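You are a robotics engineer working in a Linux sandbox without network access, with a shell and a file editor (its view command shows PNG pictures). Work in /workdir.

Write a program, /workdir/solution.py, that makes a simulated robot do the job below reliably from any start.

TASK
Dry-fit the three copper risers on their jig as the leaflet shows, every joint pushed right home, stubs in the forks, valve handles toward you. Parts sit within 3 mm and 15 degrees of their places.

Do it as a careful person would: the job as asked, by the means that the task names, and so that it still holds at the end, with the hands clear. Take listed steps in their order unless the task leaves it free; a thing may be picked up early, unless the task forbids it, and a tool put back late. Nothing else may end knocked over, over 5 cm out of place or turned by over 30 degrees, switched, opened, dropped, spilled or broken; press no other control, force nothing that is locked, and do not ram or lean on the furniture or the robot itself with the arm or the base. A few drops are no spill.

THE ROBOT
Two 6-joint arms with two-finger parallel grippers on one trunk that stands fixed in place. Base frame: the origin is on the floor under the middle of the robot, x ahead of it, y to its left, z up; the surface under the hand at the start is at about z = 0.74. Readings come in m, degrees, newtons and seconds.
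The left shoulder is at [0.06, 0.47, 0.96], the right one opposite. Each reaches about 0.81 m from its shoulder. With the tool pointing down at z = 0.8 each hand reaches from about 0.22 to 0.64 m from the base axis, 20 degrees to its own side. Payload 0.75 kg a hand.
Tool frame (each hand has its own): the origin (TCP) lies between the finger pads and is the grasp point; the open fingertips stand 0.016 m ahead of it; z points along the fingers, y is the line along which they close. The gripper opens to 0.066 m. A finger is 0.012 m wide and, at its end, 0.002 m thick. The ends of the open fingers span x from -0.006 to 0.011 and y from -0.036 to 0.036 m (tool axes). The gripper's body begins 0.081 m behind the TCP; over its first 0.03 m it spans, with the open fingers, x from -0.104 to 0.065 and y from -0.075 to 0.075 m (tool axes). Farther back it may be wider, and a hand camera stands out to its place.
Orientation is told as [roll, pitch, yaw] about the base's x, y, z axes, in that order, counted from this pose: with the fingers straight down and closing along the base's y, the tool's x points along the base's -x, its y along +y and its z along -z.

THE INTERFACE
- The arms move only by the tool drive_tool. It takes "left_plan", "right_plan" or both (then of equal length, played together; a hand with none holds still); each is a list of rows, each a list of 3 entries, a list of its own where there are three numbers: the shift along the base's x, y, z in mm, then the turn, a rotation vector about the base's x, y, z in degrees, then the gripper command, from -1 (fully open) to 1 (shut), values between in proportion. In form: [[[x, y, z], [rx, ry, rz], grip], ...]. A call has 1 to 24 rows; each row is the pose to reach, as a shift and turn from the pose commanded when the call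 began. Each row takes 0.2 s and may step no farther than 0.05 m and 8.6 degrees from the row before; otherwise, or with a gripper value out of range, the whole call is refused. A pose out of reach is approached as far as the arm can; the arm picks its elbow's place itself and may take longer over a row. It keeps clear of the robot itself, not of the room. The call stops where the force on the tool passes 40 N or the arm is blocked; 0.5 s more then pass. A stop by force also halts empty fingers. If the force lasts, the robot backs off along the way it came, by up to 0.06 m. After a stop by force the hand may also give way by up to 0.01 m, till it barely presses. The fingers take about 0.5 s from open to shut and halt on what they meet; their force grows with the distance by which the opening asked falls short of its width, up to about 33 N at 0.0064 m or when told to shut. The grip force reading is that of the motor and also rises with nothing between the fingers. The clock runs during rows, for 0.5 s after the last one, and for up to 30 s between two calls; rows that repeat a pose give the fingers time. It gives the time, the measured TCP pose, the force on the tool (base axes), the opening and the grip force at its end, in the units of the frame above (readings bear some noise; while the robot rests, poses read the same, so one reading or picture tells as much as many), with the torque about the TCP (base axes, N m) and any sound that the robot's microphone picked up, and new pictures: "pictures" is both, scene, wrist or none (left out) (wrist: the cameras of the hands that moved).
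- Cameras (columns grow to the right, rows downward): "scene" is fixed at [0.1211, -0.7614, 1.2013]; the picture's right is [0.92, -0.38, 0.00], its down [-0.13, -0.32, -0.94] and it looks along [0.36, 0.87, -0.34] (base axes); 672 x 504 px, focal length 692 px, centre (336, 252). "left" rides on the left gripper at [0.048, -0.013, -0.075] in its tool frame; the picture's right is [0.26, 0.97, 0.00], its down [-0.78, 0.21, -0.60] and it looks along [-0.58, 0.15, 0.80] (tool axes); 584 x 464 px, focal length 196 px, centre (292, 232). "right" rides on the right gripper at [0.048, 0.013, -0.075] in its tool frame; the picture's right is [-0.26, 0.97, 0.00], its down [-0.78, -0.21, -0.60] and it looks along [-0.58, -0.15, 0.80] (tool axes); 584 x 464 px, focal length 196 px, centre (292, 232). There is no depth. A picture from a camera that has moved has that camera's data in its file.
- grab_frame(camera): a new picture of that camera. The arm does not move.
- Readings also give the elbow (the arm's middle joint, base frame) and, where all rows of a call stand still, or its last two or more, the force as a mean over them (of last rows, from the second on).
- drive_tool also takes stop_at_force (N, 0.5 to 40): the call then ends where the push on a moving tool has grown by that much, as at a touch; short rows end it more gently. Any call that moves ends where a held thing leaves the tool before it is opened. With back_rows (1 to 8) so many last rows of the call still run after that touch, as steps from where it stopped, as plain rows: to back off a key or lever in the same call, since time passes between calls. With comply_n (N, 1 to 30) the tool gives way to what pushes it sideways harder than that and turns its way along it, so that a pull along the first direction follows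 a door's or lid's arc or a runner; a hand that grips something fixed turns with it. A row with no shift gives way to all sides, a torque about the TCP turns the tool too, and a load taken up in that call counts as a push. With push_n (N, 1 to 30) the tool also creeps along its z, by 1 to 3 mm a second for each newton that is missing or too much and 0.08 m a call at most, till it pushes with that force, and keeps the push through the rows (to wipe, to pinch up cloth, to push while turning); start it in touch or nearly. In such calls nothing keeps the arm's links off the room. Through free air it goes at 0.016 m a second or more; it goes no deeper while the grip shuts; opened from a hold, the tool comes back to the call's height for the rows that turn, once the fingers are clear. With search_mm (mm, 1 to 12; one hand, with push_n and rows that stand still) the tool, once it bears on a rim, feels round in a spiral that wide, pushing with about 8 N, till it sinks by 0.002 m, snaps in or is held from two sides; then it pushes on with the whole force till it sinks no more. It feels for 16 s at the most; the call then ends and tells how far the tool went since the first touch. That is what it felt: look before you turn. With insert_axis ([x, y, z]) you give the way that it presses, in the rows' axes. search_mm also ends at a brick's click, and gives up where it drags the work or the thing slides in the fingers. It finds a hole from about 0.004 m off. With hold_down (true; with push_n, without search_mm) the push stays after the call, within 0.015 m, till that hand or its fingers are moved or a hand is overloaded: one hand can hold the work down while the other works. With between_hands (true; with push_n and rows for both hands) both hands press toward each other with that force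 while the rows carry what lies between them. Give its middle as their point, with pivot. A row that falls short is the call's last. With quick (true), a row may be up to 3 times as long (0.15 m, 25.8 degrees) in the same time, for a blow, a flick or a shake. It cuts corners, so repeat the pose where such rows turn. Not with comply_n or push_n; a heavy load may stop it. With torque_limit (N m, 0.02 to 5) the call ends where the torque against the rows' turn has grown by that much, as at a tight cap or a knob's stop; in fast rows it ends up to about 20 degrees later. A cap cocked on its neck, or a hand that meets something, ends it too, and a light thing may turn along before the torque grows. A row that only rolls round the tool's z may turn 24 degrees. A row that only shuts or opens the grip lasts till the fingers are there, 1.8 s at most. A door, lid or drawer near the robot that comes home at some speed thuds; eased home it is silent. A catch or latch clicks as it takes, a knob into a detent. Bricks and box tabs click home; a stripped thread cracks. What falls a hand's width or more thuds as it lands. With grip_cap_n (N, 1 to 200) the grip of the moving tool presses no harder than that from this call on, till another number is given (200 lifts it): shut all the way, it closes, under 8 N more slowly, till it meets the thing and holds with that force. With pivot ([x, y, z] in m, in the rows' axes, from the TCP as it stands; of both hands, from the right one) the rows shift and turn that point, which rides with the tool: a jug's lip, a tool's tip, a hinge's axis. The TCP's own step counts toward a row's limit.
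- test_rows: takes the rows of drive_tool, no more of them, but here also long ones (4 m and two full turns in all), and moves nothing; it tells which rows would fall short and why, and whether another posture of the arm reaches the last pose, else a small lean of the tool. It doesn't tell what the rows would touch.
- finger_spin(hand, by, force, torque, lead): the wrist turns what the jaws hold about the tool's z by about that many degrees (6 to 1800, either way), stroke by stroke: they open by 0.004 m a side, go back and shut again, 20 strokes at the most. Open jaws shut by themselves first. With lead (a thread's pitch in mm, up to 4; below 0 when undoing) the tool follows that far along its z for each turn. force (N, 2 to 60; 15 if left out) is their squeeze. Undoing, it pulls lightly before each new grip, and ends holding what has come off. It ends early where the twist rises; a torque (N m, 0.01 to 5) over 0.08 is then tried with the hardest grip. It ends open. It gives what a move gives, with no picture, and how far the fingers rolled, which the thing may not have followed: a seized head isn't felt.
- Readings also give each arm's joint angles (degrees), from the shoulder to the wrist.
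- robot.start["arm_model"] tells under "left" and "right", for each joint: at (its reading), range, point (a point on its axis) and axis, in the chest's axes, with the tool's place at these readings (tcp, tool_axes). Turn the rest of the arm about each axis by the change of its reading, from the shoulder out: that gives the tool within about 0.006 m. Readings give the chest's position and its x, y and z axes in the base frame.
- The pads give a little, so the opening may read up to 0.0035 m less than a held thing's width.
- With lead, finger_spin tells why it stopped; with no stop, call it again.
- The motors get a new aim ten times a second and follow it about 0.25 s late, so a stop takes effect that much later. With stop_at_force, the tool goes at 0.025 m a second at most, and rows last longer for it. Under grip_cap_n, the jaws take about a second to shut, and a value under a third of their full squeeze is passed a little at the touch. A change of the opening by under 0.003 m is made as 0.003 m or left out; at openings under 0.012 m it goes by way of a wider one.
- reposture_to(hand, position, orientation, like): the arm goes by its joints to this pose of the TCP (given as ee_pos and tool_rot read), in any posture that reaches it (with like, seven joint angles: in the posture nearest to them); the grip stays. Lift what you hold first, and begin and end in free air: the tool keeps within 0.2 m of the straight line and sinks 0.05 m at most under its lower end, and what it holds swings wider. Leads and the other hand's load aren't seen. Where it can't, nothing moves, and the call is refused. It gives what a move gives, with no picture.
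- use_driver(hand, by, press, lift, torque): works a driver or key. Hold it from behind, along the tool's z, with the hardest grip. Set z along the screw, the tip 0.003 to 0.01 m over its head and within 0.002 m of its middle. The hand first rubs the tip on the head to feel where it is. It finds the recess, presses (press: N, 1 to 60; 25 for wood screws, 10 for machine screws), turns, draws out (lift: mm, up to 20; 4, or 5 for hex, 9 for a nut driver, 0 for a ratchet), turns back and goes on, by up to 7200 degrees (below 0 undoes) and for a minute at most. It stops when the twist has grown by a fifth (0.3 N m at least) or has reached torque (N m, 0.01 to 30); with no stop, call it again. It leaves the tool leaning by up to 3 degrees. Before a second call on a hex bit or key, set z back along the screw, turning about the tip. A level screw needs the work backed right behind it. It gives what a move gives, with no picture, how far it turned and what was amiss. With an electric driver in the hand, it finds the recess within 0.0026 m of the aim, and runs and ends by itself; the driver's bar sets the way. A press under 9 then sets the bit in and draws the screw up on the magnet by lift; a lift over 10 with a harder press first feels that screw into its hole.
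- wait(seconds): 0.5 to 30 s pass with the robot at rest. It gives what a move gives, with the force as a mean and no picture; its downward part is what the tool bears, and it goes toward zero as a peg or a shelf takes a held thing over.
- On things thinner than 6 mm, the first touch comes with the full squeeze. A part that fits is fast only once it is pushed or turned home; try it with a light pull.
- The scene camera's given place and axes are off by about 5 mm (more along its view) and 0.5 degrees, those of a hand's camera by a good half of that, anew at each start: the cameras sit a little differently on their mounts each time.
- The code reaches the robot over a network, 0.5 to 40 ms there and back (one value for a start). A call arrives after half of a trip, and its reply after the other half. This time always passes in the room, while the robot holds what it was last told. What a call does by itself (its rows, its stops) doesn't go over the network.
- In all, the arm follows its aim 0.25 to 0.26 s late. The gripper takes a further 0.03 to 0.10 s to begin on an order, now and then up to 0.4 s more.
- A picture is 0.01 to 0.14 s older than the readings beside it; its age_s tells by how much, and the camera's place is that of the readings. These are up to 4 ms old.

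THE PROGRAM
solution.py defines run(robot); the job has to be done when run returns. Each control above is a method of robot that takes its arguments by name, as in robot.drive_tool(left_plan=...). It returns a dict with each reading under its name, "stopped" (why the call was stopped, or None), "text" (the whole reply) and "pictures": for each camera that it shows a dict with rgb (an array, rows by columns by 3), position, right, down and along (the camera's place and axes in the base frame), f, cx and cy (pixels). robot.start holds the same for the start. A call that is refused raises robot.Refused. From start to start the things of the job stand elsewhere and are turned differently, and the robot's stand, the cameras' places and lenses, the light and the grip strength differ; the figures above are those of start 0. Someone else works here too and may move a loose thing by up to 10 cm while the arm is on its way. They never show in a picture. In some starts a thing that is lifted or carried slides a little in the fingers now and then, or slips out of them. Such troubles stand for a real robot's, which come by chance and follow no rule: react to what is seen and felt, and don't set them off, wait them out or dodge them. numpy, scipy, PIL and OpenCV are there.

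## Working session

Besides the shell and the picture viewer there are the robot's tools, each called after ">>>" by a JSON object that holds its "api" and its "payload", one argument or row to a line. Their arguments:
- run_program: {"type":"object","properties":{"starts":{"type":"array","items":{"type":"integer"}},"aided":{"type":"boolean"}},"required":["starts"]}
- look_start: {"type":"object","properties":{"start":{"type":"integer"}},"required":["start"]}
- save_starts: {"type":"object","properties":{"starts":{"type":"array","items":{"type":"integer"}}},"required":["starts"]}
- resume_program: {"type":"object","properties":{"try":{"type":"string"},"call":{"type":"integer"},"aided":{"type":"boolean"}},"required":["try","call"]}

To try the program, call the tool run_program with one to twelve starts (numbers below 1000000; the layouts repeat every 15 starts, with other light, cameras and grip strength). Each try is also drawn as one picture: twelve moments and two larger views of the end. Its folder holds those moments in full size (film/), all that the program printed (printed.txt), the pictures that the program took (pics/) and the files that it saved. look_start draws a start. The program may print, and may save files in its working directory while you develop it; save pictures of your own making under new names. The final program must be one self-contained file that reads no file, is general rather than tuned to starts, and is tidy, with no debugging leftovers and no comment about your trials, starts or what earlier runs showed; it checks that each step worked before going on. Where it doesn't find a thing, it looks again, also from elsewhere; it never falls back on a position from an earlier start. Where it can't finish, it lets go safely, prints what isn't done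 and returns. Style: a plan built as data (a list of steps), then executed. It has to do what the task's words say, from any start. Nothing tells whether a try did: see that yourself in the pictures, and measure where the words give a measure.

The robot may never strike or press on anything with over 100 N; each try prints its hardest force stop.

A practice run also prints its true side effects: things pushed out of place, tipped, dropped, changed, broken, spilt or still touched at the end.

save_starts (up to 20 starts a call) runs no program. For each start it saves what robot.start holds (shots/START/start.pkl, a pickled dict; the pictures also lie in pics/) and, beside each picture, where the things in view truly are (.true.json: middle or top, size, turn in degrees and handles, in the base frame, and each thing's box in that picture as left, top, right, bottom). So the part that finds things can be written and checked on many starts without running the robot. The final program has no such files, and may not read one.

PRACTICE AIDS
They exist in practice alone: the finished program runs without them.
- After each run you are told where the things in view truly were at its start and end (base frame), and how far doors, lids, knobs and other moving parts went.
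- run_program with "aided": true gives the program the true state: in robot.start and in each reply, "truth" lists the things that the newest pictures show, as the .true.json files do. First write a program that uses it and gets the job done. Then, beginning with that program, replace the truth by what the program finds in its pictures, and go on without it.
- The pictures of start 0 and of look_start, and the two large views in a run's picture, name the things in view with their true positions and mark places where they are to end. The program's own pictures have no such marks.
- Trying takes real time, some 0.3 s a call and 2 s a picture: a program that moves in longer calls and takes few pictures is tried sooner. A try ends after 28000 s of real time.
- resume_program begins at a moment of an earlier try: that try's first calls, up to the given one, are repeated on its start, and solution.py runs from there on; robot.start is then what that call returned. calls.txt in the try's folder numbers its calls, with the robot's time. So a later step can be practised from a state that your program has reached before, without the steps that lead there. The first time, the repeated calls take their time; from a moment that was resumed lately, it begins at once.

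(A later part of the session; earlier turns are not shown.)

```bash
cd /workdir; cat src/d_vision.py src/e_survey.py
```

```text
# ---------------------------------------------------------------- pictures

CELL = 2.5 * MM
TONES = np.float32([[0.2, 1.6, 0.5], [0.2, -1.6, 0.5], [0.2, 0, -1]])


def project(T, focus, points):
    """Where a camera at T sees points, in pixels from the picture's centre."""
    local = placed(inv(T), points)
    return focus * local[..., :2] / np.maximum(local[..., 2:], 1e-4)


def sample(image, pixels):
    flat = pixels.reshape(-1, 2).astype(np.float32)
    padded = np.pad(flat, ((0, -len(flat) % 1024), (0, 0))).reshape(-1, 1024, 2)
    values = cv2.remap(image, padded, None, cv2.INTER_LINEAR, borderMode=cv2.BORDER_REPLICATE)
    return values.reshape(-1, *image.shape[2:])[:len(flat)].reshape(pixels.shape[:-1] + image.shape[2:])


class View:
    """A hand camera's picture, where it was taken from, and the parts of the robot that stood in it."""

    def __init__(self, picture, arm, other):
        self.rgb, self.focus, self.centre = picture["rgb"], picture["f"], np.array([picture["cx"], picture["cy"]]) - 0.5
        self.arm, self.counted, self.T = arm, arm.counted, arm.camera()
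        self.screens = arm.things()[1:3] + other.things()

    @cached_property
    def tones(self):
        return np.log(cv2.GaussianBlur(self.rgb.astype(np.float32), (0, 0), 0.6) + 20) @ TONES

    @property
    def eye(self):
        return self.T[:3, 3]

    def pixels(self, points):
        return project(self.T, self.focus, points) + self.centre

    def frames(self, points):
        return (np.abs(project(self.T, self.focus, points)) < self.centre - 4).all(-1)

    def covered(self, things):
        """The pixels that show these things."""
        mask = np.zeros(self.rgb.shape[:2], np.uint8)
        for thing in things:
            for solid in thing.shape.solids:
                corners = apply(thing.T, solid.corners)
                if (apply(inv(self.T), corners)[:, 2] > 5 * MM).all():
                    cv2.fillConvexPoly(mask, cv2.convexHull(self.pixels(corners).clip(-3e4, 3e4).astype(np.int32)), 1)
        return mask

    @cached_property
    def unscreened(self):
        return 1 - cv2.dilate(self.covered(self.screens), np.ones((7, 7)))

    def like_most(self, mask, near, far):
        """How much each pixel is like the usual colour within a mask."""
        if mask.sum() < 200:
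            return np.zeros(mask.shape, np.float32)
        apart = norm((self.tones - np.median(self.tones[mask][::7], axis=0)) * np.float32([0.2, 1, 1]))
        return np.clip((far - apart) / (far - near), 0, 1) * self.unscreened

    def from_above(self, image, T, size):
        """An image of this view, thrown on a chart of `size` cells in the xy plane of T."""
        K = np.array([[self.focus, 0, self.centre[0]], [0, self.focus, self.centre[1]], [0, 0, 1]])
        H = K @ (inv(self.T) @ T)[:3, [1, 0, 3]] * (CELL, CELL, 1)
        ahead = H[2, 0] * np.arange(size[1]) + H[2, 1] * np.arange(size[0])[:, None] + H[2, 2] > 0.02
        return ahead * cv2.warpPerspective(np.float32(image), H, size[::-1], flags=cv2.INTER_LINEAR | cv2.WARP_INVERSE_MAP)

    def edges(self, thing, things, reach, step):
        """Search across a thing's visible outline: its points, their pixels per metre, and the edges near them."""
        points, directions = thing.shape.outline(thing.T, self.eye, step)
        seen = self.frames(points)
        for screens, grow in (([thing], -0.25 * MM), (self.screens, 1.5 * MM), ([t for t in things if t is not thing], 0)):
            if seen.any():
                seen[seen] = ~hidden(points[seen], self.eye, screens, grow)
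        if seen.sum() < 3:
            return None
        points, at = points[seen], self.pixels(points[seen])
        along = unit(self.pixels(points + 1e-4 * directions[seen]) - at)
        across = along[:, ::-1] * (1, -1)
        gain = np.stack([((self.pixels(points + 1e-4 * e) - at) * across).sum(1) / 1e-4 for e in np.eye(3)], 1)
        steps = np.arange(-reach - 1, reach + 1.25, 0.5)
        line = at[:, None] + steps[:, None] * across[:, None]
        tones = sum(sample(self.tones, line + k * along[:, None]) for k in (-1, 0, 1)) / 3
        slope = norm(tones[:, 2:] - tones[:, :-2])
        before, here, after = slope[:, :-2], slope[:, 1:-1], slope[:, 2:]
        peak = (here >= before) & (here > after)
        offsets = steps[2:-2] + peak * 0.25 * (before - after) / np.minimum(before - 2 * here + after, -1e-6)
        return points, gain, offsets, peak * here ** 2 / (here ** 2 + 0.06 ** 2)


def spread(axes, mm, degrees, lever=(0, 0, 0)):
    """Root of a frame's covariance: shifts along and turns about the axes, through a point at `lever` from it."""
    root = block_diag(axes * np.multiply(mm, MM), axes * np.multiply(degrees, DEG))
    root[:3, 3:] = np.cross(lever, root[3:, 3:].T).T
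    return root


def fit(views, things, loose, landmarks=(), shaky=(1, 0.25), reach=12):
    """Move the loose things (each with its spread), and the views a little, till outlines lie on edges.

    Tells for each loose thing the share of its outline that was found.
    """
    movers = list(loose) + views
    roots = list(loose.values()) + [spread(np.eye(3), *shaky)] * len(views)
    starts, state = [m.T for m in movers], np.zeros(6 * len(movers))
    slots = {m: slice(6 * i, 6 * i + 6) for i, m in enumerate(movers)}
    for span in (reach, 4):
        rows = []
        for view, thing in itertools.product(views, [*loose, *landmarks]):
            found = view.edges(thing, things, span, (1.5 if thing in loose else 4) * MM)
            if found:
                points, gain, offsets, weights = found
                J = np.zeros((len(points), len(state)))
                for m, sign in ((view, -1), (thing, 1)):
                    if m in slots:
                        J[:, slots[m]] = sign * np.c_[gain, np.cross(points - m.T[:3, 3], gain)] @ roots[movers.index(m)]
                rows.append((J, offsets, weights, np.full(len(J), movers.index(thing) if thing in loose else -1)))
        if not rows:
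            return dict.fromkeys(loose, 0)
        J, offsets, weights, owner = map(np.concatenate, zip(*rows))

        def relax(step, use, part, blurs):
            j, o, w, step = J[use], offsets[use], weights[use], step.copy()
            for blur in blurs:
                misses = o - (j @ step)[:, None]
                pull = w * np.exp(-0.5 * (misses / blur) ** 2)
                total = pull.sum(1)
                scaled = j[:, part].T * (0.5 / (total + 0.2))
                H = (scaled * total) @ j[:, part] + np.eye(len(scaled))
                step[part] += np.linalg.solve(H, scaled @ (pull * misses).sum(1) - (state + step)[part])
            return np.log1p(5 * total.clip(max=1)).sum() - ((state + step)[part] ** 2).sum(), step, total

        step = relax(0 * state, owner < 0, slice(None), (2, 2, 1.5, 1.5, 1, 1) if span == reach else (1,))[1]
        for i, thing in enumerate(loose if span == reach else ()):
            use, shifts = owner == i, np.arange(-span, span + 0.1, 0.25)
            merit = np.log1p(5 * (weights[use, :, None] * np.exp(-0.3 * (offsets[use, :, None] - shifts) ** 2)).max(1))
            guesses = np.tile(step, (1500, 1))
            guesses[:, slots[thing]] = 1.2 * RNG.normal(size=(1500, 6))
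            at = np.clip(np.rint((guesses @ J[use].T + span) * 4), 0, len(shifts) - 1).astype(int)
            score = merit[np.arange(use.sum()), at].sum(1) - (guesses ** 2).sum(1)
            step = max((relax(guess, use, slots[thing], (1.5, 1.5, 1, 1, 0.8, 0.8, 0.8))
                        for guess in guesses[np.argsort(-score)[:10]]), key=lambda result: result[0])[1]
        _, step, total = relax(step, owner > -2, slice(None), (1, 1, 0.8, 0.8, 0.7, 0.7))
        state = state + step
        for m, start, root in zip(movers, starts, roots):
            m.T = twisted(start, root @ state[slots[m]])
    return {thing: total[owner == i].clip(max=1).sum() / ((owner == i).sum() + 5) for i, thing in enumerate(loose)}


# ---------------------------------------------------------------- calibrating the arms

def match_features(views):
    """Features seen twice: the numbers of the two views, and the rays in their cameras' axes."""
    sift, found = cv2.SIFT_create(2500, contrastThreshold=0.02, enable_precise_upscale=True), []
    for view in views:
        grey = cv2.cvtColor(view.rgb, cv2.COLOR_RGB2GRAY)
        dark = cv2.morphologyEx((grey < 0.45 * np.median(grey)).astype(np.uint8), cv2.MORPH_OPEN, np.ones((9, 9)))
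        keys, marks = sift.detectAndCompute(grey, 1 - cv2.dilate(dark, np.ones((11, 11))))
        rays = np.c_[(np.array([key.pt for key in keys]) - view.centre) / view.focus, np.ones(len(keys))]
        found.append((unit(rays), np.sqrt(marks / marks.sum(1, keepdims=True))))
    pairs, rays = [], []
    for (a, (rays_a, marks_a)), (b, (rays_b, marks_b)) in itertools.combinations(enumerate(found), 2):
        alike, rows = marks_a @ marks_b.T, np.arange(len(marks_a))
        best = alike.argmax(1)
        first, mutual = alike[rows, best], alike.argmax(0)[best] == rows
        alike[rows, best] = 0
        sure = mutual & (1 - first < 0.5 * (1 - alike.max(1)))
        pairs.append(np.tile((a, b), (sure.sum(), 1)))
        rays.append(np.stack([rays_a[sure], rays_b[best[sure]]], 1))
    return np.vstack(pairs), np.vstack(rays)


def calibrate(arms, views):
    """Find the joints' offsets and the cameras' mounts that make matching rays meet. Gives the points where they do."""
    pairs, rays = match_features(views)
    scale = np.tile([2 * DEG] * 6 + [3 * MM] * 3 + [0.3 * DEG] * 3, 2)

    def cast(state):
        for arm, values in zip(arms, (state * scale).reshape(2, 12)):
            arm.offset, arm.mount = values[:6], values[6:]
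        for view in views:
            view.T = view.arm.camera(view.counted + view.arm.offset)
        T = np.array([view.T for view in views])[pairs]
        return T[..., :3, 3], np.einsum("nkij,nkj->nki", T[..., :3, :3], rays)

    def misses(state):
        eyes, ways = cast(state)
        normals = np.cross(unit(eyes[:, 1] - eyes[:, 0])[:, None], ways)
        return (normals[:, 0] * ways[:, 1]).sum(1) / norm(norm(normals))

    state, crowd = np.zeros(24), np.bincount(pairs @ (len(views), 1))[pairs @ (len(views), 1)]
    for blur in np.geomspace(3 * DEG, 0.1 * DEG, 14):
        miss = misses(state)
        J = np.stack([(misses(state + 1e-3 * e) - miss) / 1e-3 for e in np.eye(24)], 1)
        weighted = J.T / ((blur ** 2 + miss ** 2) ** 2 / blur ** 2 * (1 + crowd / 30))
        state -= np.linalg.solve(weighted @ J + np.eye(24), weighted @ miss + state)
    sound = np.abs(misses(state)) < 0.15 * DEG
    if sound.sum() < 500:
        raise Trouble("too few features match between the pictures")
    eyes, ways = (a[sound] for a in cast(state))
    normal = np.cross(ways[:, 0], ways[:, 1])
    depth = (np.cross(eyes[:, 1] - eyes[:, 0], ways[:, 1]) * normal).sum(1) / (normal * normal).sum(1)
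    return (eyes[:, 0] + depth[:, None] * ways[:, 0])[(norm(normal) > 0.2) & (depth > 0.05)]


# ---------------------------------------------------------------- finding the furniture

def find_jig(views):
    """The jig's frame: first by its red, blue and green labels, then by its outline."""
    chart, size = shift((0.3, -0.4, BENCH_HEIGHT + BOARD * MM)), (200, 320)
    x, y, yaw = grid(np.arange(size[0]), np.arange(size[1]), np.arange(-20, 21, 4) * DEG)
    seen, score = sum(view.from_above(view.unscreened, chart, size) for view in views), 1
    for riser, tone, sign, least in (("hot", 1, 1, 0.8), ("cold", 2, -1, 0.25), ("return", 1, -1, 0.5)):
        share = sum(view.from_above((sign * view.tones[..., tone] > least) * view.unscreened, chart, size) for view in views)
        share = cv2.blur(share / (seen + 2), (19, 5)) - cv2.blur(share / (seen + 2), (31, 17))
        label = np.c_[y, x] + (turn(2, yaw) @ (-68, RISERS[riser], 0))[:, 1::-1] * MM / CELL
        score = score * sample(share, label).clip(0)
    best = score.argmax()
    whole = Shape(*JIG.solids, *[solid for y in RISERS.values() for solid in flange(y)])
    jig = Thing("jig", whole, chart @ frame(turn(2, yaw[best]), (x[best] * CELL, y[best] * CELL, 0)))
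    for doubt in (4, 2):
        share = fit(views, [jig], {jig: spread(np.eye(3), doubt, doubt / 8 * np.array([1, 1, 3]))}, shaky=(0.3, 0.08))[jig]
    if share < 0.4:
        raise Trouble("the jig is not to be seen")
    return jig.T


def wedge(foot, ys):
    """The room taken by a leaflet that leans back from a line on the bench."""
    return Hull([(foot + x, y, z) for x, z in ((0, -BOARD), (300, -BOARD), (300, 270), (166, 270)) for y in ys], False)


NEIGHBOURS += [Shape(wedge(102, (314, 800))), Shape(wedge(73, (-800, -280)))]
LEAFLET = Shape(wedge(-2, (-228, 228)))


def find_leaflet(points, jig):
    """The frame of the leaflet's foot, from the printed features behind the jig."""
    points = apply(inv(jig), points)
    points = points[(points[:, 0] > 0.04) & (np.abs(points[:, 1]) < 0.28) & (np.abs(points[:, 2] - 0.12) < 0.12)]
    yaw, foot = grid(np.arange(-25, 25, 0.5) * DEG, np.arange(0.02, 0.3, 2 * MM))
    ahead = np.c_[np.cos(yaw), np.sin(yaw)] @ points[:, :2].T - (points[:, 2] + BOARD * MM) * np.tan(30 * DEG)
    near = np.abs(ahead - foot[:, None]) < 4 * MM
    best = near.sum(1).argmax()
    middle = np.percentile(points[near[best]] @ turn(2, yaw[best])[:, 1], (2, 98)).mean()
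    return jig @ frame(turn(2, yaw[best])) @ shift((foot[best], middle, 0))


# ---------------------------------------------------------------- finding the parts

SIZE, LAYER, LAYERS = (204, 284), 6 * MM, 17


def opaque(things):
    """The things whose shapes are true enough to tell what they hide."""
    return [thing for thing in things if thing.shape in (JIG, RACK, FLANGE, *KINDS.values())]


def on_bench(part, mm):
    """The spread of a part that rests on the bench."""
    return spread(np.eye(3), (mm, mm, 0.8), (0.5, 0.5, 0.1 if part.shape.spins_freely(part.T) else 6), part.middle - part.T[:3, 3])


class Chart:
    """How solid the space over the bench is: what shows as mat or wood from most sides is empty."""

    def __init__(self, views, jig):
        self.views, self.holes, self.T = views, jig @ RACK_HOLES, jig @ shift(np.array([-308, -320, -BOARD]) * MM)
        woods = [Thing("", Shape(shape.solids[0]), jig) for shape in (CRADLE, JIG, RACK)]
        tops = [wood.shape.solids[0].corners[:, 2].max() + BOARD * MM for wood in woods]
        empty, seen = np.zeros((2, LAYERS, *SIZE), np.float32)
        for view in views:
            masks, redness = [view.covered([wood]) for wood in woods], view.tones[..., 1] * view.unscreened
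            mat = view.like_most(redness < -0.15, 0.12, 0.27)
            wood = view.like_most((redness > 0.15) & np.any(masks, 0), 0.06, 0.15)
            grounds = list(itertools.accumulate([mat] + [wood * mask for mask in masks], np.maximum))
            for k, z in enumerate((np.arange(LAYERS) + 0.6) * LAYER):
                empty[k] += view.from_above(grounds[np.searchsorted(tops, z)], self.T @ shift(z * Z), SIZE)
                seen[k] += view.from_above(view.unscreened, self.T @ shift(z * Z), SIZE)
        self.solid = np.pad((np.exp(-5 * empty / (seen + 1)) - 0.4) * (seen > 1.5), ((0, 5), (0, 0), (0, 0)))

    def cells(self, thing, margin):
        """The cells within a margin of a thing."""
        corners = apply(inv(self.T) @ thing.T, np.vstack([s.corners for s in thing.shape.solids])) / (CELL, CELL, LAYER)
        x, y, k = grid(*[np.arange(max(int(low) - 2, 0), min(int(high) + 3, size))
                         for low, high, size in zip(corners.min(0), corners.max(0), (*SIZE, LAYERS))])
        inside = thing.shape.distance(apply(inv(thing.T) @ self.T, np.c_[x, y, k + 0.6] * (CELL, CELL, LAYER))) < margin
        return k[inside], x[inside], y[inside]

    def lacks(self, part):
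        values = self.solid[self.cells(part, -1.5 * MM)]
        return len(values) > 0 and values.mean() < -0.25

    def explain(self, things):
        """Leave out what is known, and list the spots where something else stands on a floor."""
        taken = np.zeros(self.solid.shape, bool)
        for thing in things:
            taken[self.cells(thing, 1.5 * MM)] = True
        self.unknown, floor = self.solid * ~taken, np.minimum(taken.argmin(0), 6)
        spots = np.take_along_axis(self.unknown, floor[None] + 1, 0)[0] > 0
        self.spots = np.c_[np.argwhere(spots), floor[spots]]

    def guesses(self, kind, rest, highest, count, tried):
        """The poses in which a resting part stands out best from its surroundings, with that contrast."""
        cells = np.stack(grid(np.arange(-24, 25), np.arange(-24, 25), np.arange(15)), 1)
        points = (cells + 0.6 * Z) * (CELL, CELL, LAYER)
        depth = kind.distance(apply(inv(rest), points))
        anchor = shift(-points[(depth < 0) & (cells[:, 2] == 1)].mean(0) * (1, 1, 0))
        core, shell = (RNG.permutation(points[mask])[:150] for mask in (depth < -MM, np.abs(depth - 5 * MM) < 2 * MM))
        weights = np.float32(np.r_[np.full(len(core), 1 / len(core)), np.full(len(shell), -1 / len(shell))])
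        turns = frame(turn(2, np.arange(0, 1 if kind.spins_freely(rest) else 360, 8) * DEG)) @ anchor
        spots, strides = self.spots[self.spots[:, 2] <= highest], np.array([SIZE[1], 1, SIZE[0] * SIZE[1]])
        steps = [np.rint(apply(T, np.vstack([core, shell])) / (CELL, CELL, LAYER) - 0.6 * Z).astype(int) for T in turns]
        scores = np.array([self.unknown.take((spots @ strides)[:, None] + step @ strides, mode="wrap") @ weights for step in steps])
        poses, scores = self.T @ shift(spots * (CELL, CELL, LAYER)) @ turns[scores.argmax(0)] @ rest, scores.max(0)
        middles = placed(poses, kind.middle)
        for middle in tried:
            scores[norm(middles - middle) < 6 * MM] = 0
        while count and scores.max(initial=0) > 0.05:
            best, count = scores.argmax(), count - 1
            tried.append(middles[best])
            yield poses[best], scores[best]
            scores[norm(middles - middles[best]) < (15 if kind.round else 8) * MM] = 0

    def outlined(self, part, things):
        """Fit a resting part in the views that show it best. Gives the share of its outline that was found."""
        points = apply(part.T, part.shape.skin[::len(part.shape.skin) // 12])
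        views = sorted(self.views, key=lambda view: -np.mean(
            view.frames(points) & ~hidden(points, view.eye, view.screens[:2] + things)) ** 2 / norm(view.eye - part.middle))
        return fit(views[:6], things, {part: on_bench(part, 2.5)}, shaky=(0.4, 0.1), reach=8)[part]

    def handle_colour(self, valve):
        points = apply(valve.T, valve.shape.solids[-1].surface(4 * MM))
        tones = np.vstack([sample(view.tones, view.pixels(points))[view.frames(points)] for view in self.views])
        return "red" if (tones[:, 1] > 0.9).sum() > (tones[:, 2] < -0.35).sum() else "blue"


def find_parts(chart, wanted, known, anyhow):
    """Look for parts by name: in their usual rests on the bench or in their holders, or else in any rest, on the jig too."""
    guesses, found, tried, screens = [], {}, {}, opaque(known)
    for effort in (3, 4, 6, 9):
        sure = [part for part, share in found.items() if share > 0.54]
        chart.explain(known + sure)
        for name in sorted(set(wanted)):
            kind, count = KINDS[name], wanted.count(name) - sum(part.name == name for part in sure)
            poses = [(hole, 0.7) for hole in chart.holes if name == "medium tube" and effort < 5]
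            for i, rest in enumerate(kind.rests if anyhow else kind.rests[:name != "medium tube"]):
                if count:
                    poses += chart.guesses(kind, rest, 4 if anyhow else 1, count + effort, tried.setdefault((name, i), []))
            for pose, contrast in poses:
                part = Thing(name, kind, pose)
                share = chart.outlined(part, screens + [other for other in found if not overlap(part, [other], 3 * MM)])
                solid = [thing for thing in known if thing.shape is not RACK or name != "medium tube"]
                if share > 0.42 + 0.08 * anyhow and not overlap(part, solid, 4 * MM):
                    if "valve" not in name or chart.handle_colour(part) in name:
                        guesses.append((share + 0.3 * contrast, part, share))
        found = {}
        for _, part, share in sorted(guesses, key=lambda guess: -guess[0]):
            if sum(other.name == part.name for other in found) < wanted.count(part.name) and not overlap(part, found, 3 * MM):
                found[part] = share
    return list(found)
```

```bash
cd /workdir; cat src/f_plan.py src/g_job.py
```

```text
# ---------------------------------------------------------------- planning

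BERTH = 14 * MM
GAPE = 11 * MM
BACK_OFF = 40 * MM
CLEARING, DETOUR = 9, 4


def route(arm, goal, things):
    """Postures that lead to the goal clear of the things: the shortest sound path through a random road map."""
    ends = np.array([arm.q, goal])
    tips, opening = arm.pose(ends)[:, :3, 3], max(arm.width, 0)
    leeway = clearance(arm.movers(ends, opening), things, BERTH) - 1.5 * MM

    def sound(q):
        need = (leeway + 0.15 * norm(arm.pose(q)[:, None, :3, 3] - tips)).min(1).clip(max=BERTH - 2 * MM)
        return clearance(arm.movers(q, opening), things, BERTH) >= need

    def between(a, b):
        travel = norm(np.diff(arm.pose(np.linspace(a, b, 6))[:, :3, 3], axis=0)).sum() + 0.12 * np.abs(b - a)[3:].max()
        return np.linspace(a, b, int(travel / (9 * MM)) + 2)

    if sound(between(*ends)).all():
        return between(*ends)[1:]
    share = np.clip(RNG.uniform(-0.4, 1.4, (240, 1)), 0, 1)
    share = np.clip(share + RNG.normal(size=(240, 6)) * share * (1 - share), 0, 1)
    T = arm.pose(ends[0] + share * (ends[1] - ends[0]))
    up, back, inward = RNG.uniform(0, 1, (3, 240, 1)) ** 2 * np.array([0.22, 0.12, 0.16])[:, None, None]
    nodes = arm.solve(shift(up * Z - back * T[:, :3, 2] + inward * unit(arm.shoulder - T[:, :3, 3]) * (1, 1, 0)) @ T)
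    nodes = np.vstack([nodes[np.isfinite(strain(nodes))], PARK])
    nodes = np.vstack([ends, nodes[sound(nodes)]])
    lengths = norm((nodes[:, None] - nodes) * (0.5, 0.5, 0.35, 0.15, 0.2, 0.1)) + 0.02
    lengths[0, 1] = lengths[1, 0] = 0
    checked = set()
    for _ in range(150):
        previous, path = dijkstra(lengths, indices=1, return_predecessors=True)[1], [0]
        if previous[0] < 0:
            break
        while path[-1] != 1:
            path.append(previous[path[-1]])
        for edge in set(zip(path, path[1:])) - checked:
            if sound(between(*nodes[list(edge)])).all():
                checked.add(edge)
            else:
                lengths[edge] = lengths[edge[::-1]] = 0
                lengths[list(edge)] *= 1.02
        if checked.issuperset(zip(path, path[1:])):
            return np.vstack([between(nodes[a], nodes[b])[1:] for a, b in zip(path, path[1:])])
    return None


class Station:
    """Where a part is taken or left: the poses it may have there, and the shifts by which it comes and goes.

    A pose may cost something, and may have a skew: the jaws then shut askew and swing the part round the hold.
    `fixed` things must not be touched; `movable` ones can be cleared away first, at a price.
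    """

    def __init__(self, kind, poses, way, bench, fixed, movable, costs=0.0, skews=0.0):
        self.kind, self.poses, self.way, self.bench, self.fixed, self.movable = kind, poses, way, bench, fixed, movable
        self.costs, self.skews, self.tables = costs + np.zeros(len(poses)), skews + np.zeros(len(poses)), {}

    def tools(self, grasps, poses):
        """Tool frames and the jaws' openings, for pairs of grasp and pose numbers."""
        grasps, skews, poses = self.kind.grasps[grasps], self.skews[poses], self.poses[poses]
        T = poses @ grasps.tool
        if skews.any():
            holds = placed(poses, grasps.middle)
            T = frame(turn(2, skews), holds) @ shift(-holds) @ T
        return T, (grasps.width + 11 * MM * np.abs(np.sin(skews))) / np.cos(skews) + GAPE

    def stops(self, grasps, poses):
        """The same on the whole way in and out."""
        T, openings = self.tools(grasps, poses)
        return (np.vstack([T @ shift(-back * BACK_OFF * Z) for back in (0, 0.4, 1)] + [shift(offset) @ T for offset in self.way]),
                np.concatenate([openings] * 3 + [self.kind.grasps.width[grasps]] * len(self.way)))

    @cached_property
    def pairs(self):
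        """The pairs of grasp and pose that keep the hand off the bench, their tool frames and their costs."""
        upward = self.kind.grasps.tool[:, :3, 2] @ self.poses[:, 2, :3].T
        grasps, poses = np.nonzero(upward < 0.35)
        T, openings = self.tools(grasps, poses)
        height = lowest(inv(self.bench) @ T, openings)
        keep = height > 0
        return grasps[keep], poses[keep], T[keep], (self.costs[poses] + 2 * np.clip(1 - height / (4 * MM), 0, 1) ** 2)[keep]

    def table(self, arm):
        """Cost of each grasp at each pose, by reach alone at first, and which have been checked for room."""
        if arm not in self.tables:
            grasps, poses, T, costs = self.pairs
            near = norm(T[:, :3, 3] - HAND * T[:, :3, 2] - arm.shoulder) < UPPER + FORE
            cost = np.full((len(self.kind.grasps), len(self.poses)), np.inf)
            cost[grasps[near], poses[near]] = costs[near] + strain(arm.solve(T[near]))
            self.tables[arm] = cost, np.zeros(cost.shape, bool)
        return self.tables[arm]

    def check(self, arm, grasps):
        """Add the cost of the way and of tight room to the best poses of some grasps."""
        cost, checked = self.table(arm)
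        grasps, poses = np.repeat(grasps, min(3, len(self.poses))), np.argsort(cost[grasps], 1, "stable")[:, :3].ravel()
        fresh = ~checked[grasps, poses] & np.isfinite(cost[grasps, poses])
        grasps, poses = grasps[fresh], poses[fresh]
        if fresh.any():
            T, openings = self.stops(grasps, poses)
            q = arm.solve(T)
            strains, movers = strain(q).reshape(-1, len(grasps)), arm.movers(np.nan_to_num(q), openings, False)
            cost[grasps, poses] += strains.max(0) - strains[0] + 6 * np.clip(np.nan_to_num(
                np.ptp(q.reshape(-1, len(grasps), 6), axis=0).max(1)) - 35 * DEG, 0, None)
            for things, least, price in ((self.fixed, -2 * MM, np.inf), (self.movable, MM, CLEARING)):
                room = clearance(movers, things, 7 * MM).reshape(-1, len(grasps)).min(0)
                cost[grasps, poses] += np.where(room > least, 5 * (1 - room / (7 * MM)) ** 3, price)
            checked[grasps, poses] = True


class Visit:
    """A hand's call at a station: the part's pose, the tool's frame, the jaws' opening, and what is in the way."""

    def __init__(self, station, arm, grasp, pose):
        pair = np.array([grasp]), np.array([pose])
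        (self.tool,), (self.opening,) = station.tools(*pair)
        T, openings = station.stops(*pair)
        movers = arm.movers(arm.solve(T), openings, False)
        self.pose, self.way = station.poses[pose], station.way
        self.blockers = [thing for thing in station.movable if clearance(movers, [thing], 2 * MM).min() <= 1 * MM]


Move = namedtuple("Move", "cost arm grasp visits")


def bound(arms, stations, merit):
    return min((merit + sum(station.table(arm)[0].min(1) for station in stations)).min() for arm in arms)


def choose_grasp(arms, stations, merit, limit=np.inf):
    """The cheapest arm and grasp that serve all the stations, if cheaper than the limit."""
    best = None
    for arm in sorted(arms, key=lambda arm: bound([arm], stations, merit)):
        tables = [station.table(arm) for station in stations]
        while True:
            total = merit + sum(cost.min(1) for cost, _ in tables)
            order = np.argsort(total)[:min(16, (total < limit).sum())]
            if not len(order):
                break
            grasp = order[0]
            poses = [cost[grasp].argmin() for cost, _ in tables]
            unchecked = [station for station, (_, checked), pose in zip(stations, tables, poses) if not checked[grasp, pose]]
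            if not unchecked:
                visits = [Visit(station, arm, grasp, pose) for station, pose in zip(stations, poses)]
                limit, best = total[grasp], Move(total[grasp], arm, grasp, visits)
                break
            unchecked[0].check(arm, order)
    return best


def viewpoints(arm, probes, things, screens, taste, distances, count=50000):
    """Postures from which the camera sees the probes well, the best first. `taste` prices the directions toward the eye."""
    spot, lens = probes.mean(0), twisted(arm.lens, arm.mount)
    way, far = unit(RNG.normal(size=(count, 3))), np.exp(RNG.uniform(*np.log(distances), count))
    eyes = spot + way * far[:, None]
    R = leaning(*RNG.uniform((-180, 0, -180), (180, 105, 180), (count, 3)).T * DEG)
    sight = lens[:3, :3] @ unit(np.c_[RNG.uniform(-0.8, 0.8, count), RNG.uniform(-0.8, 0.2, count), np.ones(count)]).T
    R = swing((R @ sight.T[..., None])[..., 0], -way) @ R
    T = frame(R, eyes - R @ lens[:3, 3])
    q = arm.solve(T)
    cost = strain(q) + taste(way) + (far / distances[0]) ** 2 + 0.15 * norm(np.nan_to_num(q) - arm.q)
    order, found = np.argsort(cost)[:np.isfinite(cost).sum()], []
    for batch in np.array_split(order[:2400], 16):
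        if not len(batch) or len(found) > 3 and cost[batch[0]] > min(found)[0]:
            break
        room = clearance(arm.movers(q[batch], arm.width), things, 25 * MM)
        batch, room = batch[room > 10 * MM], room[room > 10 * MM]
        local = placed(inv(T[batch])[:, None], probes)
        unseen = (hidden(probes + 0 * local, eyes[batch, None], screens) | hidden(local, lens[:3, 3], fingers(arm.width), 3 * MM)
                  | (np.abs(project(lens, 1, local)) > (1.3, 1.05)).any(-1))
        found += zip(cost[batch] + 8 * unseen.mean(1) + (1 - room / (25 * MM)) ** 2, batch)
    return [q[i] for _, i in sorted(found)[:4]]


# ---------------------------------------------------------------- the plan

Step = namedtuple("Step", "part riser base")

PLAN = [
    Step("medium tube", "cold", "flange"), Step("medium tube", "hot", "flange"), Step("medium tube", "return", "flange"),
    Step("tee", "cold", "medium tube"), Step("tee", "hot", "medium tube"), Step("elbow", "return", "medium tube"),
    Step("long tube", "cold", "tee"), Step("long tube", "hot", "tee"), Step("long tube", "return", "elbow"),
    Step("cap", "cold", "long tube"), Step("cap", "hot", "long tube"), Step("cap", "return", "long tube"),
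    Step("short tube", "cold", "tee"), Step("short tube", "hot", "tee"),
    Step("blue valve", "cold", "short tube"), Step("red valve", "hot", "short tube"),
    Step("arrester", "cold", "blue valve"), Step("arrester", "hot", "red valve"),
]

# First views of the left hand (x, y, z in cm; azimuth, tilt, roll in degrees); the right hand mirrors them.
SURVEY = [(34, 18, 93, -30, 5, 0), (45, 27, 93, 20, 30, -60), (42, 14, 93, 5, 55, 0), (36, -2, 93, -20, 40, -40),
          (52, 8, 94, -15, 58, -150), (54, 22, 94, 10, 50, -160), (43, 2, 93, -55, 35, 120), (33, 8, 93, -50, 15, 90),
          (50, 8, 93, -85, 60, 0), (44, 0, 96, -75, 80, -20)]
# Stretches of the bench to look over, from the jig (mm), and the room that things not yet seen may take.
ZONES = [(-230, 290), (-210, 150), (-70, 140), (-40, 270), (70, 220), (60, 50), (40, -170), (-200, -170), (-190, 0)]
UNSEEN = Shape(box((200, 900), (-900, 900), (700, 860), False),
               Hull([(x, y, z) for x, z in ((560, 740), (900, 740), (900, 1100), (770, 1100)) for y in (-900, 900)], False))
CLUTTER = Shape(box((-312, 200), (-400, 400), (-BOARD, 66), False))


def is_level(T):
    return abs(T[2, 2]) < 0.5


def ring(radius, z=0):
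    return turn(2, np.arange(6) * np.pi / 3)[:, :, 0] * radius + z * Z


# ---------------------------------------------------------------- knowing the bench

class Surveyor(Body):
    """Keeps the map: the fixtures, the loose parts, and the mounted ones with their places, by riser and name."""

    def __init__(self, robot):
        super().__init__(robot)
        self.fixtures, self.loose, self.mounted, self.places = [Thing("bench", UNSEEN, np.eye(4))], [], {}, {}

    def things(self, *but):
        return [thing for thing in [*self.fixtures, *self.mounted.values(), *self.loose] if thing not in but]

    def go(self, arm, *goals):
        """Move to the first of these postures to which there is a clear way."""
        for q in goals * 3:
            path = route(arm, q, self.things(arm.held) + self.other(arm).things())
            if path is not None:
                return self.move({arm: path})
        raise Trouble(f"the {arm.name} arm finds no clear way")

    def park(self, *arms):
        for arm in arms:
            if np.abs(arm.q - PARK).max() > 5 * DEG:
                self.go(arm, PARK)

    def look(self, arm):
        return View(self.robot.grab_frame(camera=arm.name)["pictures"][arm.name], arm, self.other(arm))

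    def photograph(self):
        self.move({arm: PARK for arm in self.arms})
        views = []
        for arm in self.arms:
            for x, y, z, azimuth, tilt, roll in SURVEY:
                R = leaning(-arm.sign * azimuth * DEG, tilt * DEG, -arm.sign * roll * DEG)
                self.go(arm, arm.solve(frame(R, np.array([x, -arm.sign * y, z]) / 100)))
                views.append(self.look(arm))
            self.park(arm)
        return views

    def furnish(self, jig, points):
        self.jig, self.bench = Thing("jig", JIG, jig), jig @ shift(-BOARD * MM * Z)
        self.fixtures = [Thing("bench", BENCH, jig), self.jig, Thing("plinth", PLINTH, np.eye(4)),
                         Thing("leaflet", LEAFLET, find_leaflet(points, jig))]
        self.fixtures += [Thing("furniture", shape, jig) for shape in (RACK, CRADLE, *NEIGHBOURS)]
        for riser, y in RISERS.items():
            self.places[riser, "flange"] = jig @ shift(y * MM * Y)
            self.mounted[riser, "flange"] = Thing("flange", FLANGE, self.places[riser, "flange"])
        for part, riser, base in PLAN:
            self.places[riser, part] = self.places[riser, base] @ outlet(base, part)
        self.landmarks = [self.jig, *self.mounted.values()]

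    def missing(self):
        have = Counter(thing.name for thing in self.things())
        return list((Counter(step.part for step in PLAN) - have).elements())

    def scout(self, spots, slant):
        """Look down on spots of the bench, each from a direction taken by chance."""
        views, clutter = [], Thing("clutter", CLUTTER, self.jig.T)
        self.fixtures.append(clutter)
        for spot in spots:
            arm, wish = self.left if spot[1] > 0 else self.right, unit(Z + slant * ring(1)[RNG.integers(6)])
            try:
                self.park(self.other(arm))
                self.go(arm, *viewpoints(arm, spot + ring(70 * MM), self.things(), self.things(clutter),
                                         lambda way: 8 * (1 - way @ wish), (0.16, 0.25)))
                views.append(self.look(arm))
            except Trouble:
                continue
        self.fixtures.remove(clutter)
        return views

    def search(self, views=(), near=None):
        """Find the missing parts: near a spot, if there is one to suspect, then all over the bench."""
        views, zones = list(views), apply(self.bench, np.c_[ZONES, np.full(len(ZONES), 10)] * MM)
        rounds = [(zones, 0.2, near is not None), (zones, 0.7, near is not None), (zones, 0.7, True)]
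        if near is not None:
            rounds[1] = rounds[0]
            rounds[0] = (np.r_[near[:2], BENCH_HEIGHT + 10 * MM] + ring(50 * MM)[[0, 2, 3, 5]], 0.5, True)
        for spots, slant, anyhow in rounds:
            views += self.scout(spots, slant)
            chart = Chart(views, self.jig.T)
            self.loose = [part for part in self.loose if not chart.lacks(part)]
            self.loose += find_parts(chart, self.missing(), self.things(), anyhow)
            if not self.missing():
                break
        self.park(*self.arms)

    def survey(self):
        views = self.photograph()
        points = calibrate(self.arms, views)
        self.furnish(find_jig(views), points)
        self.search(views)


# ---------------------------------------------------------------- choosing what to do

class Planner(Surveyor):
    """Finds grasps, and places on the bench to change them."""

    def station(self, part, poses, way, built, **options):
        fixed = self.fixtures[1:] + [thing for thing in built or self.mounted.values() if thing is not part]
        return Station(part.shape, poses, way, self.bench, fixed, [thing for thing in self.loose if thing is not part], **options)

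    def resting(self, part, T, built=None, skews=(0,)):
        """The station of a part that rests at T."""
        kind, spins = part.shape, np.zeros(1)
        poses = shift(max(-apply(inv(self.bench) @ T, kind.skin)[:, 2].min(), 0) * Z) @ T @ kind.likenesses
        if kind.spins_freely(T):
            spins, skews = np.arange(0, 360, 10) * DEG, (0,)
        elif kind.round:
            spins = np.add.outer((0, 180), np.arange(-20, 21, 10) if len(skews) > 1 else (-10, 0, 10)).ravel() * DEG
            poses = poses @ frame(turn(2, np.arctan2(poses[:, 2, 1], poses[:, 2, 0])))
        poses = (poses[:, None] @ frame(turn(2, spins))).reshape(-1, 4, 4)
        poses, skews = np.tile(poses, (len(skews), 1, 1)), np.repeat(skews, len(poses)) * DEG
        return self.station(part, poses, [15 * MM * Z, 45 * MM * Z], built, skews=skews, costs=7 * np.abs(skews))

    def source(self, part, built=None):
        """The station of a loose part. A tube that lies far off may be taken askew where it has room to swing."""
        skews, others = [0], self.things(part)
        far = min(norm(part.middle - arm.shoulder) for arm in self.arms) > 0.64
        for skew in (-45, -30, -15, 15, 30, 45) if far and "tube" in part.name else ():
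            swung = Thing("", part.shape, frame(turn(2, 0.6 * skew * DEG), part.middle + 2 * MM * Z) @ shift(-part.middle) @ part.T)
            skews += [skew] * (not overlap(swung, others, 2 * MM))
        return self.resting(part, part.T, built, skews)

    def target(self, part, step, built=None):
        """The station at a step's joint. A stub comes down into its fork, and the jaws close level on what lies level."""
        place = self.places[step.riser, step.part]
        poses = place @ frame(turn(2, np.arange(0, 360, 6) * DEG if part.shape.round else np.zeros(1)))
        axis, up = place[:3, 2] * MM, self.bench[:3, 2] * MM
        if not is_level(place):
            return self.station(part, poses, [-axis, 14 * axis, 28 * axis], built)
        way = [-6 * axis, 17 * axis, 18 * axis + 24 * up if step.part == "long tube" else 28 * axis]
        return self.station(part, poses, way, built, costs=(20 if step.part == "long tube" else 3) * poses[:, 2, 1] ** 2)

    def built_before(self, step):
        """The flanges and the parts that are to be in place before a step."""
        return self.landmarks[1:] + [Thing(name, KINDS[name], self.places[riser, name]) for name, riser, _ in PLAN[:PLAN.index(step)]]

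    def free_spots(self, part, shunned):
        """Roomy spots in front of the jig, far from the shunned things: to the left, in the middle and to the right."""
        x, y = grid(np.arange(-270, -140, 10), np.arange(-220, 290, 10))
        spots = apply(self.bench, np.c_[x, y, 0 * x] * MM)
        room = np.min([thing.shape.distance(apply(inv(thing.T), spots + 5 * MM * Z)) for thing in self.things(part)[1:]]
                      + [norm(spots - thing.middle) - 0.1 for thing in shunned], 0)
        merit = np.minimum(room, norm(part.shape.half) + 45 * MM) - 0.1 * np.abs(spots[:, 0] - 0.38)
        sides = np.digitize(spots[:, 1], (-0.06, 0.08)) + 9 * (room < norm(part.shape.half) + 8 * MM)
        return [spots[sides == side][merit[sides == side].argmax()] for side in range(3) if side in sides]

    def stages(self, part, built=None, shunned=()):
        """The stations where a part may be set down."""
        rests = part.shape.rests[:2 if abs(part.T[2, 2]) < 0.9 or part.name == "tee" else 1]
        return [self.resting(part, frame(self.bench[:3, :3] @ turn(2, yaw * DEG), spot) @ rest, built)
                for spot in self.free_spots(part, shunned) for rest in rests
                for yaw in range(0, 1 if part.shape.spins_freely(rest) else 180 if "tube" in part.name else 360, 20)]

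    def staging(self, part, step, limit=np.inf, shunned=()):
        """The best move that sets a part down where it can be taken for its step, or failing that, anywhere."""
        kind, built = part.shape, self.built_before(step)
        source, stages, target = self.source(part), self.stages(part, built, shunned), self.target(part, step, built)
        onward, best = [(target, kind.joining)] + ([] if limit < np.inf else [(None, 0)]), None
        if not choose_grasp(self.arms, [source], kind.carrying, limit):
            return None
        for goal, merit in onward:
            bounds = [bound(self.arms, [source, stage], kind.carrying) + (goal and bound(self.arms, [stage, goal], merit) or 0)
                      for stage in stages]
            for i in np.argsort(bounds)[:12]:
                if bounds[i] < limit:
                    second = choose_grasp(self.arms, [stages[i], goal], merit, limit) if goal else Move(20, None, None, None)
                    first = second and choose_grasp(self.arms, [source, stages[i]], kind.carrying, limit - second.cost)
                    if first:
                        best = first._replace(cost=first.cost + second.cost)
                        limit = best.cost
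            if best:
                return best
        return None

    def next_move(self, step):
        """The part to take for a step, the move, and whether that move goes to the joint."""
        parts = [part for part in self.loose if part.name == step.part]
        if not parts:
            raise Trouble(f"no {step.part} is to be found")
        target, best, limit = self.target(parts[0], step), None, np.inf
        for part in parts:
            target = self.target(part, step) if self.crowds_jig(part) or self.crowds_jig(parts[0]) else target
            move = choose_grasp(self.arms, [self.source(part), target], part.shape.joining, limit)
            if move:
                best, limit = (part, move, True), move.cost
        ideal = choose_grasp(self.arms, [target], parts[0].shape.joining)
        if not ideal:
            raise Trouble(f"no hand can reach the {step.riser} riser with a {step.part}")
        for part in parts:
            move = limit - DETOUR > ideal.cost + 1.5 and self.staging(part, step, limit - DETOUR)
            if move:
                best, limit = (part, move, False), move.cost + DETOUR
        if not best:
            raise Trouble(f"no hand can take a {step.part}")
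        return best

    def crowds_jig(self, part):
        x, y, _ = apply(inv(self.jig.T), part.middle)
        return x > -0.14 and abs(y) < 0.3

    def last_use(self, part):
        return [step for step in PLAN if step.part == part.name][-1]

    def shut_in(self, part):
        """Whether the risers will make a part much harder to take by the time it is needed."""
        now, later = (choose_grasp(self.arms, [self.source(part, built)], part.shape.carrying)
                      for built in (None, self.built_before(self.last_use(part))))
        return bool(now) and (not later or later.cost > now.cost + 2)
```

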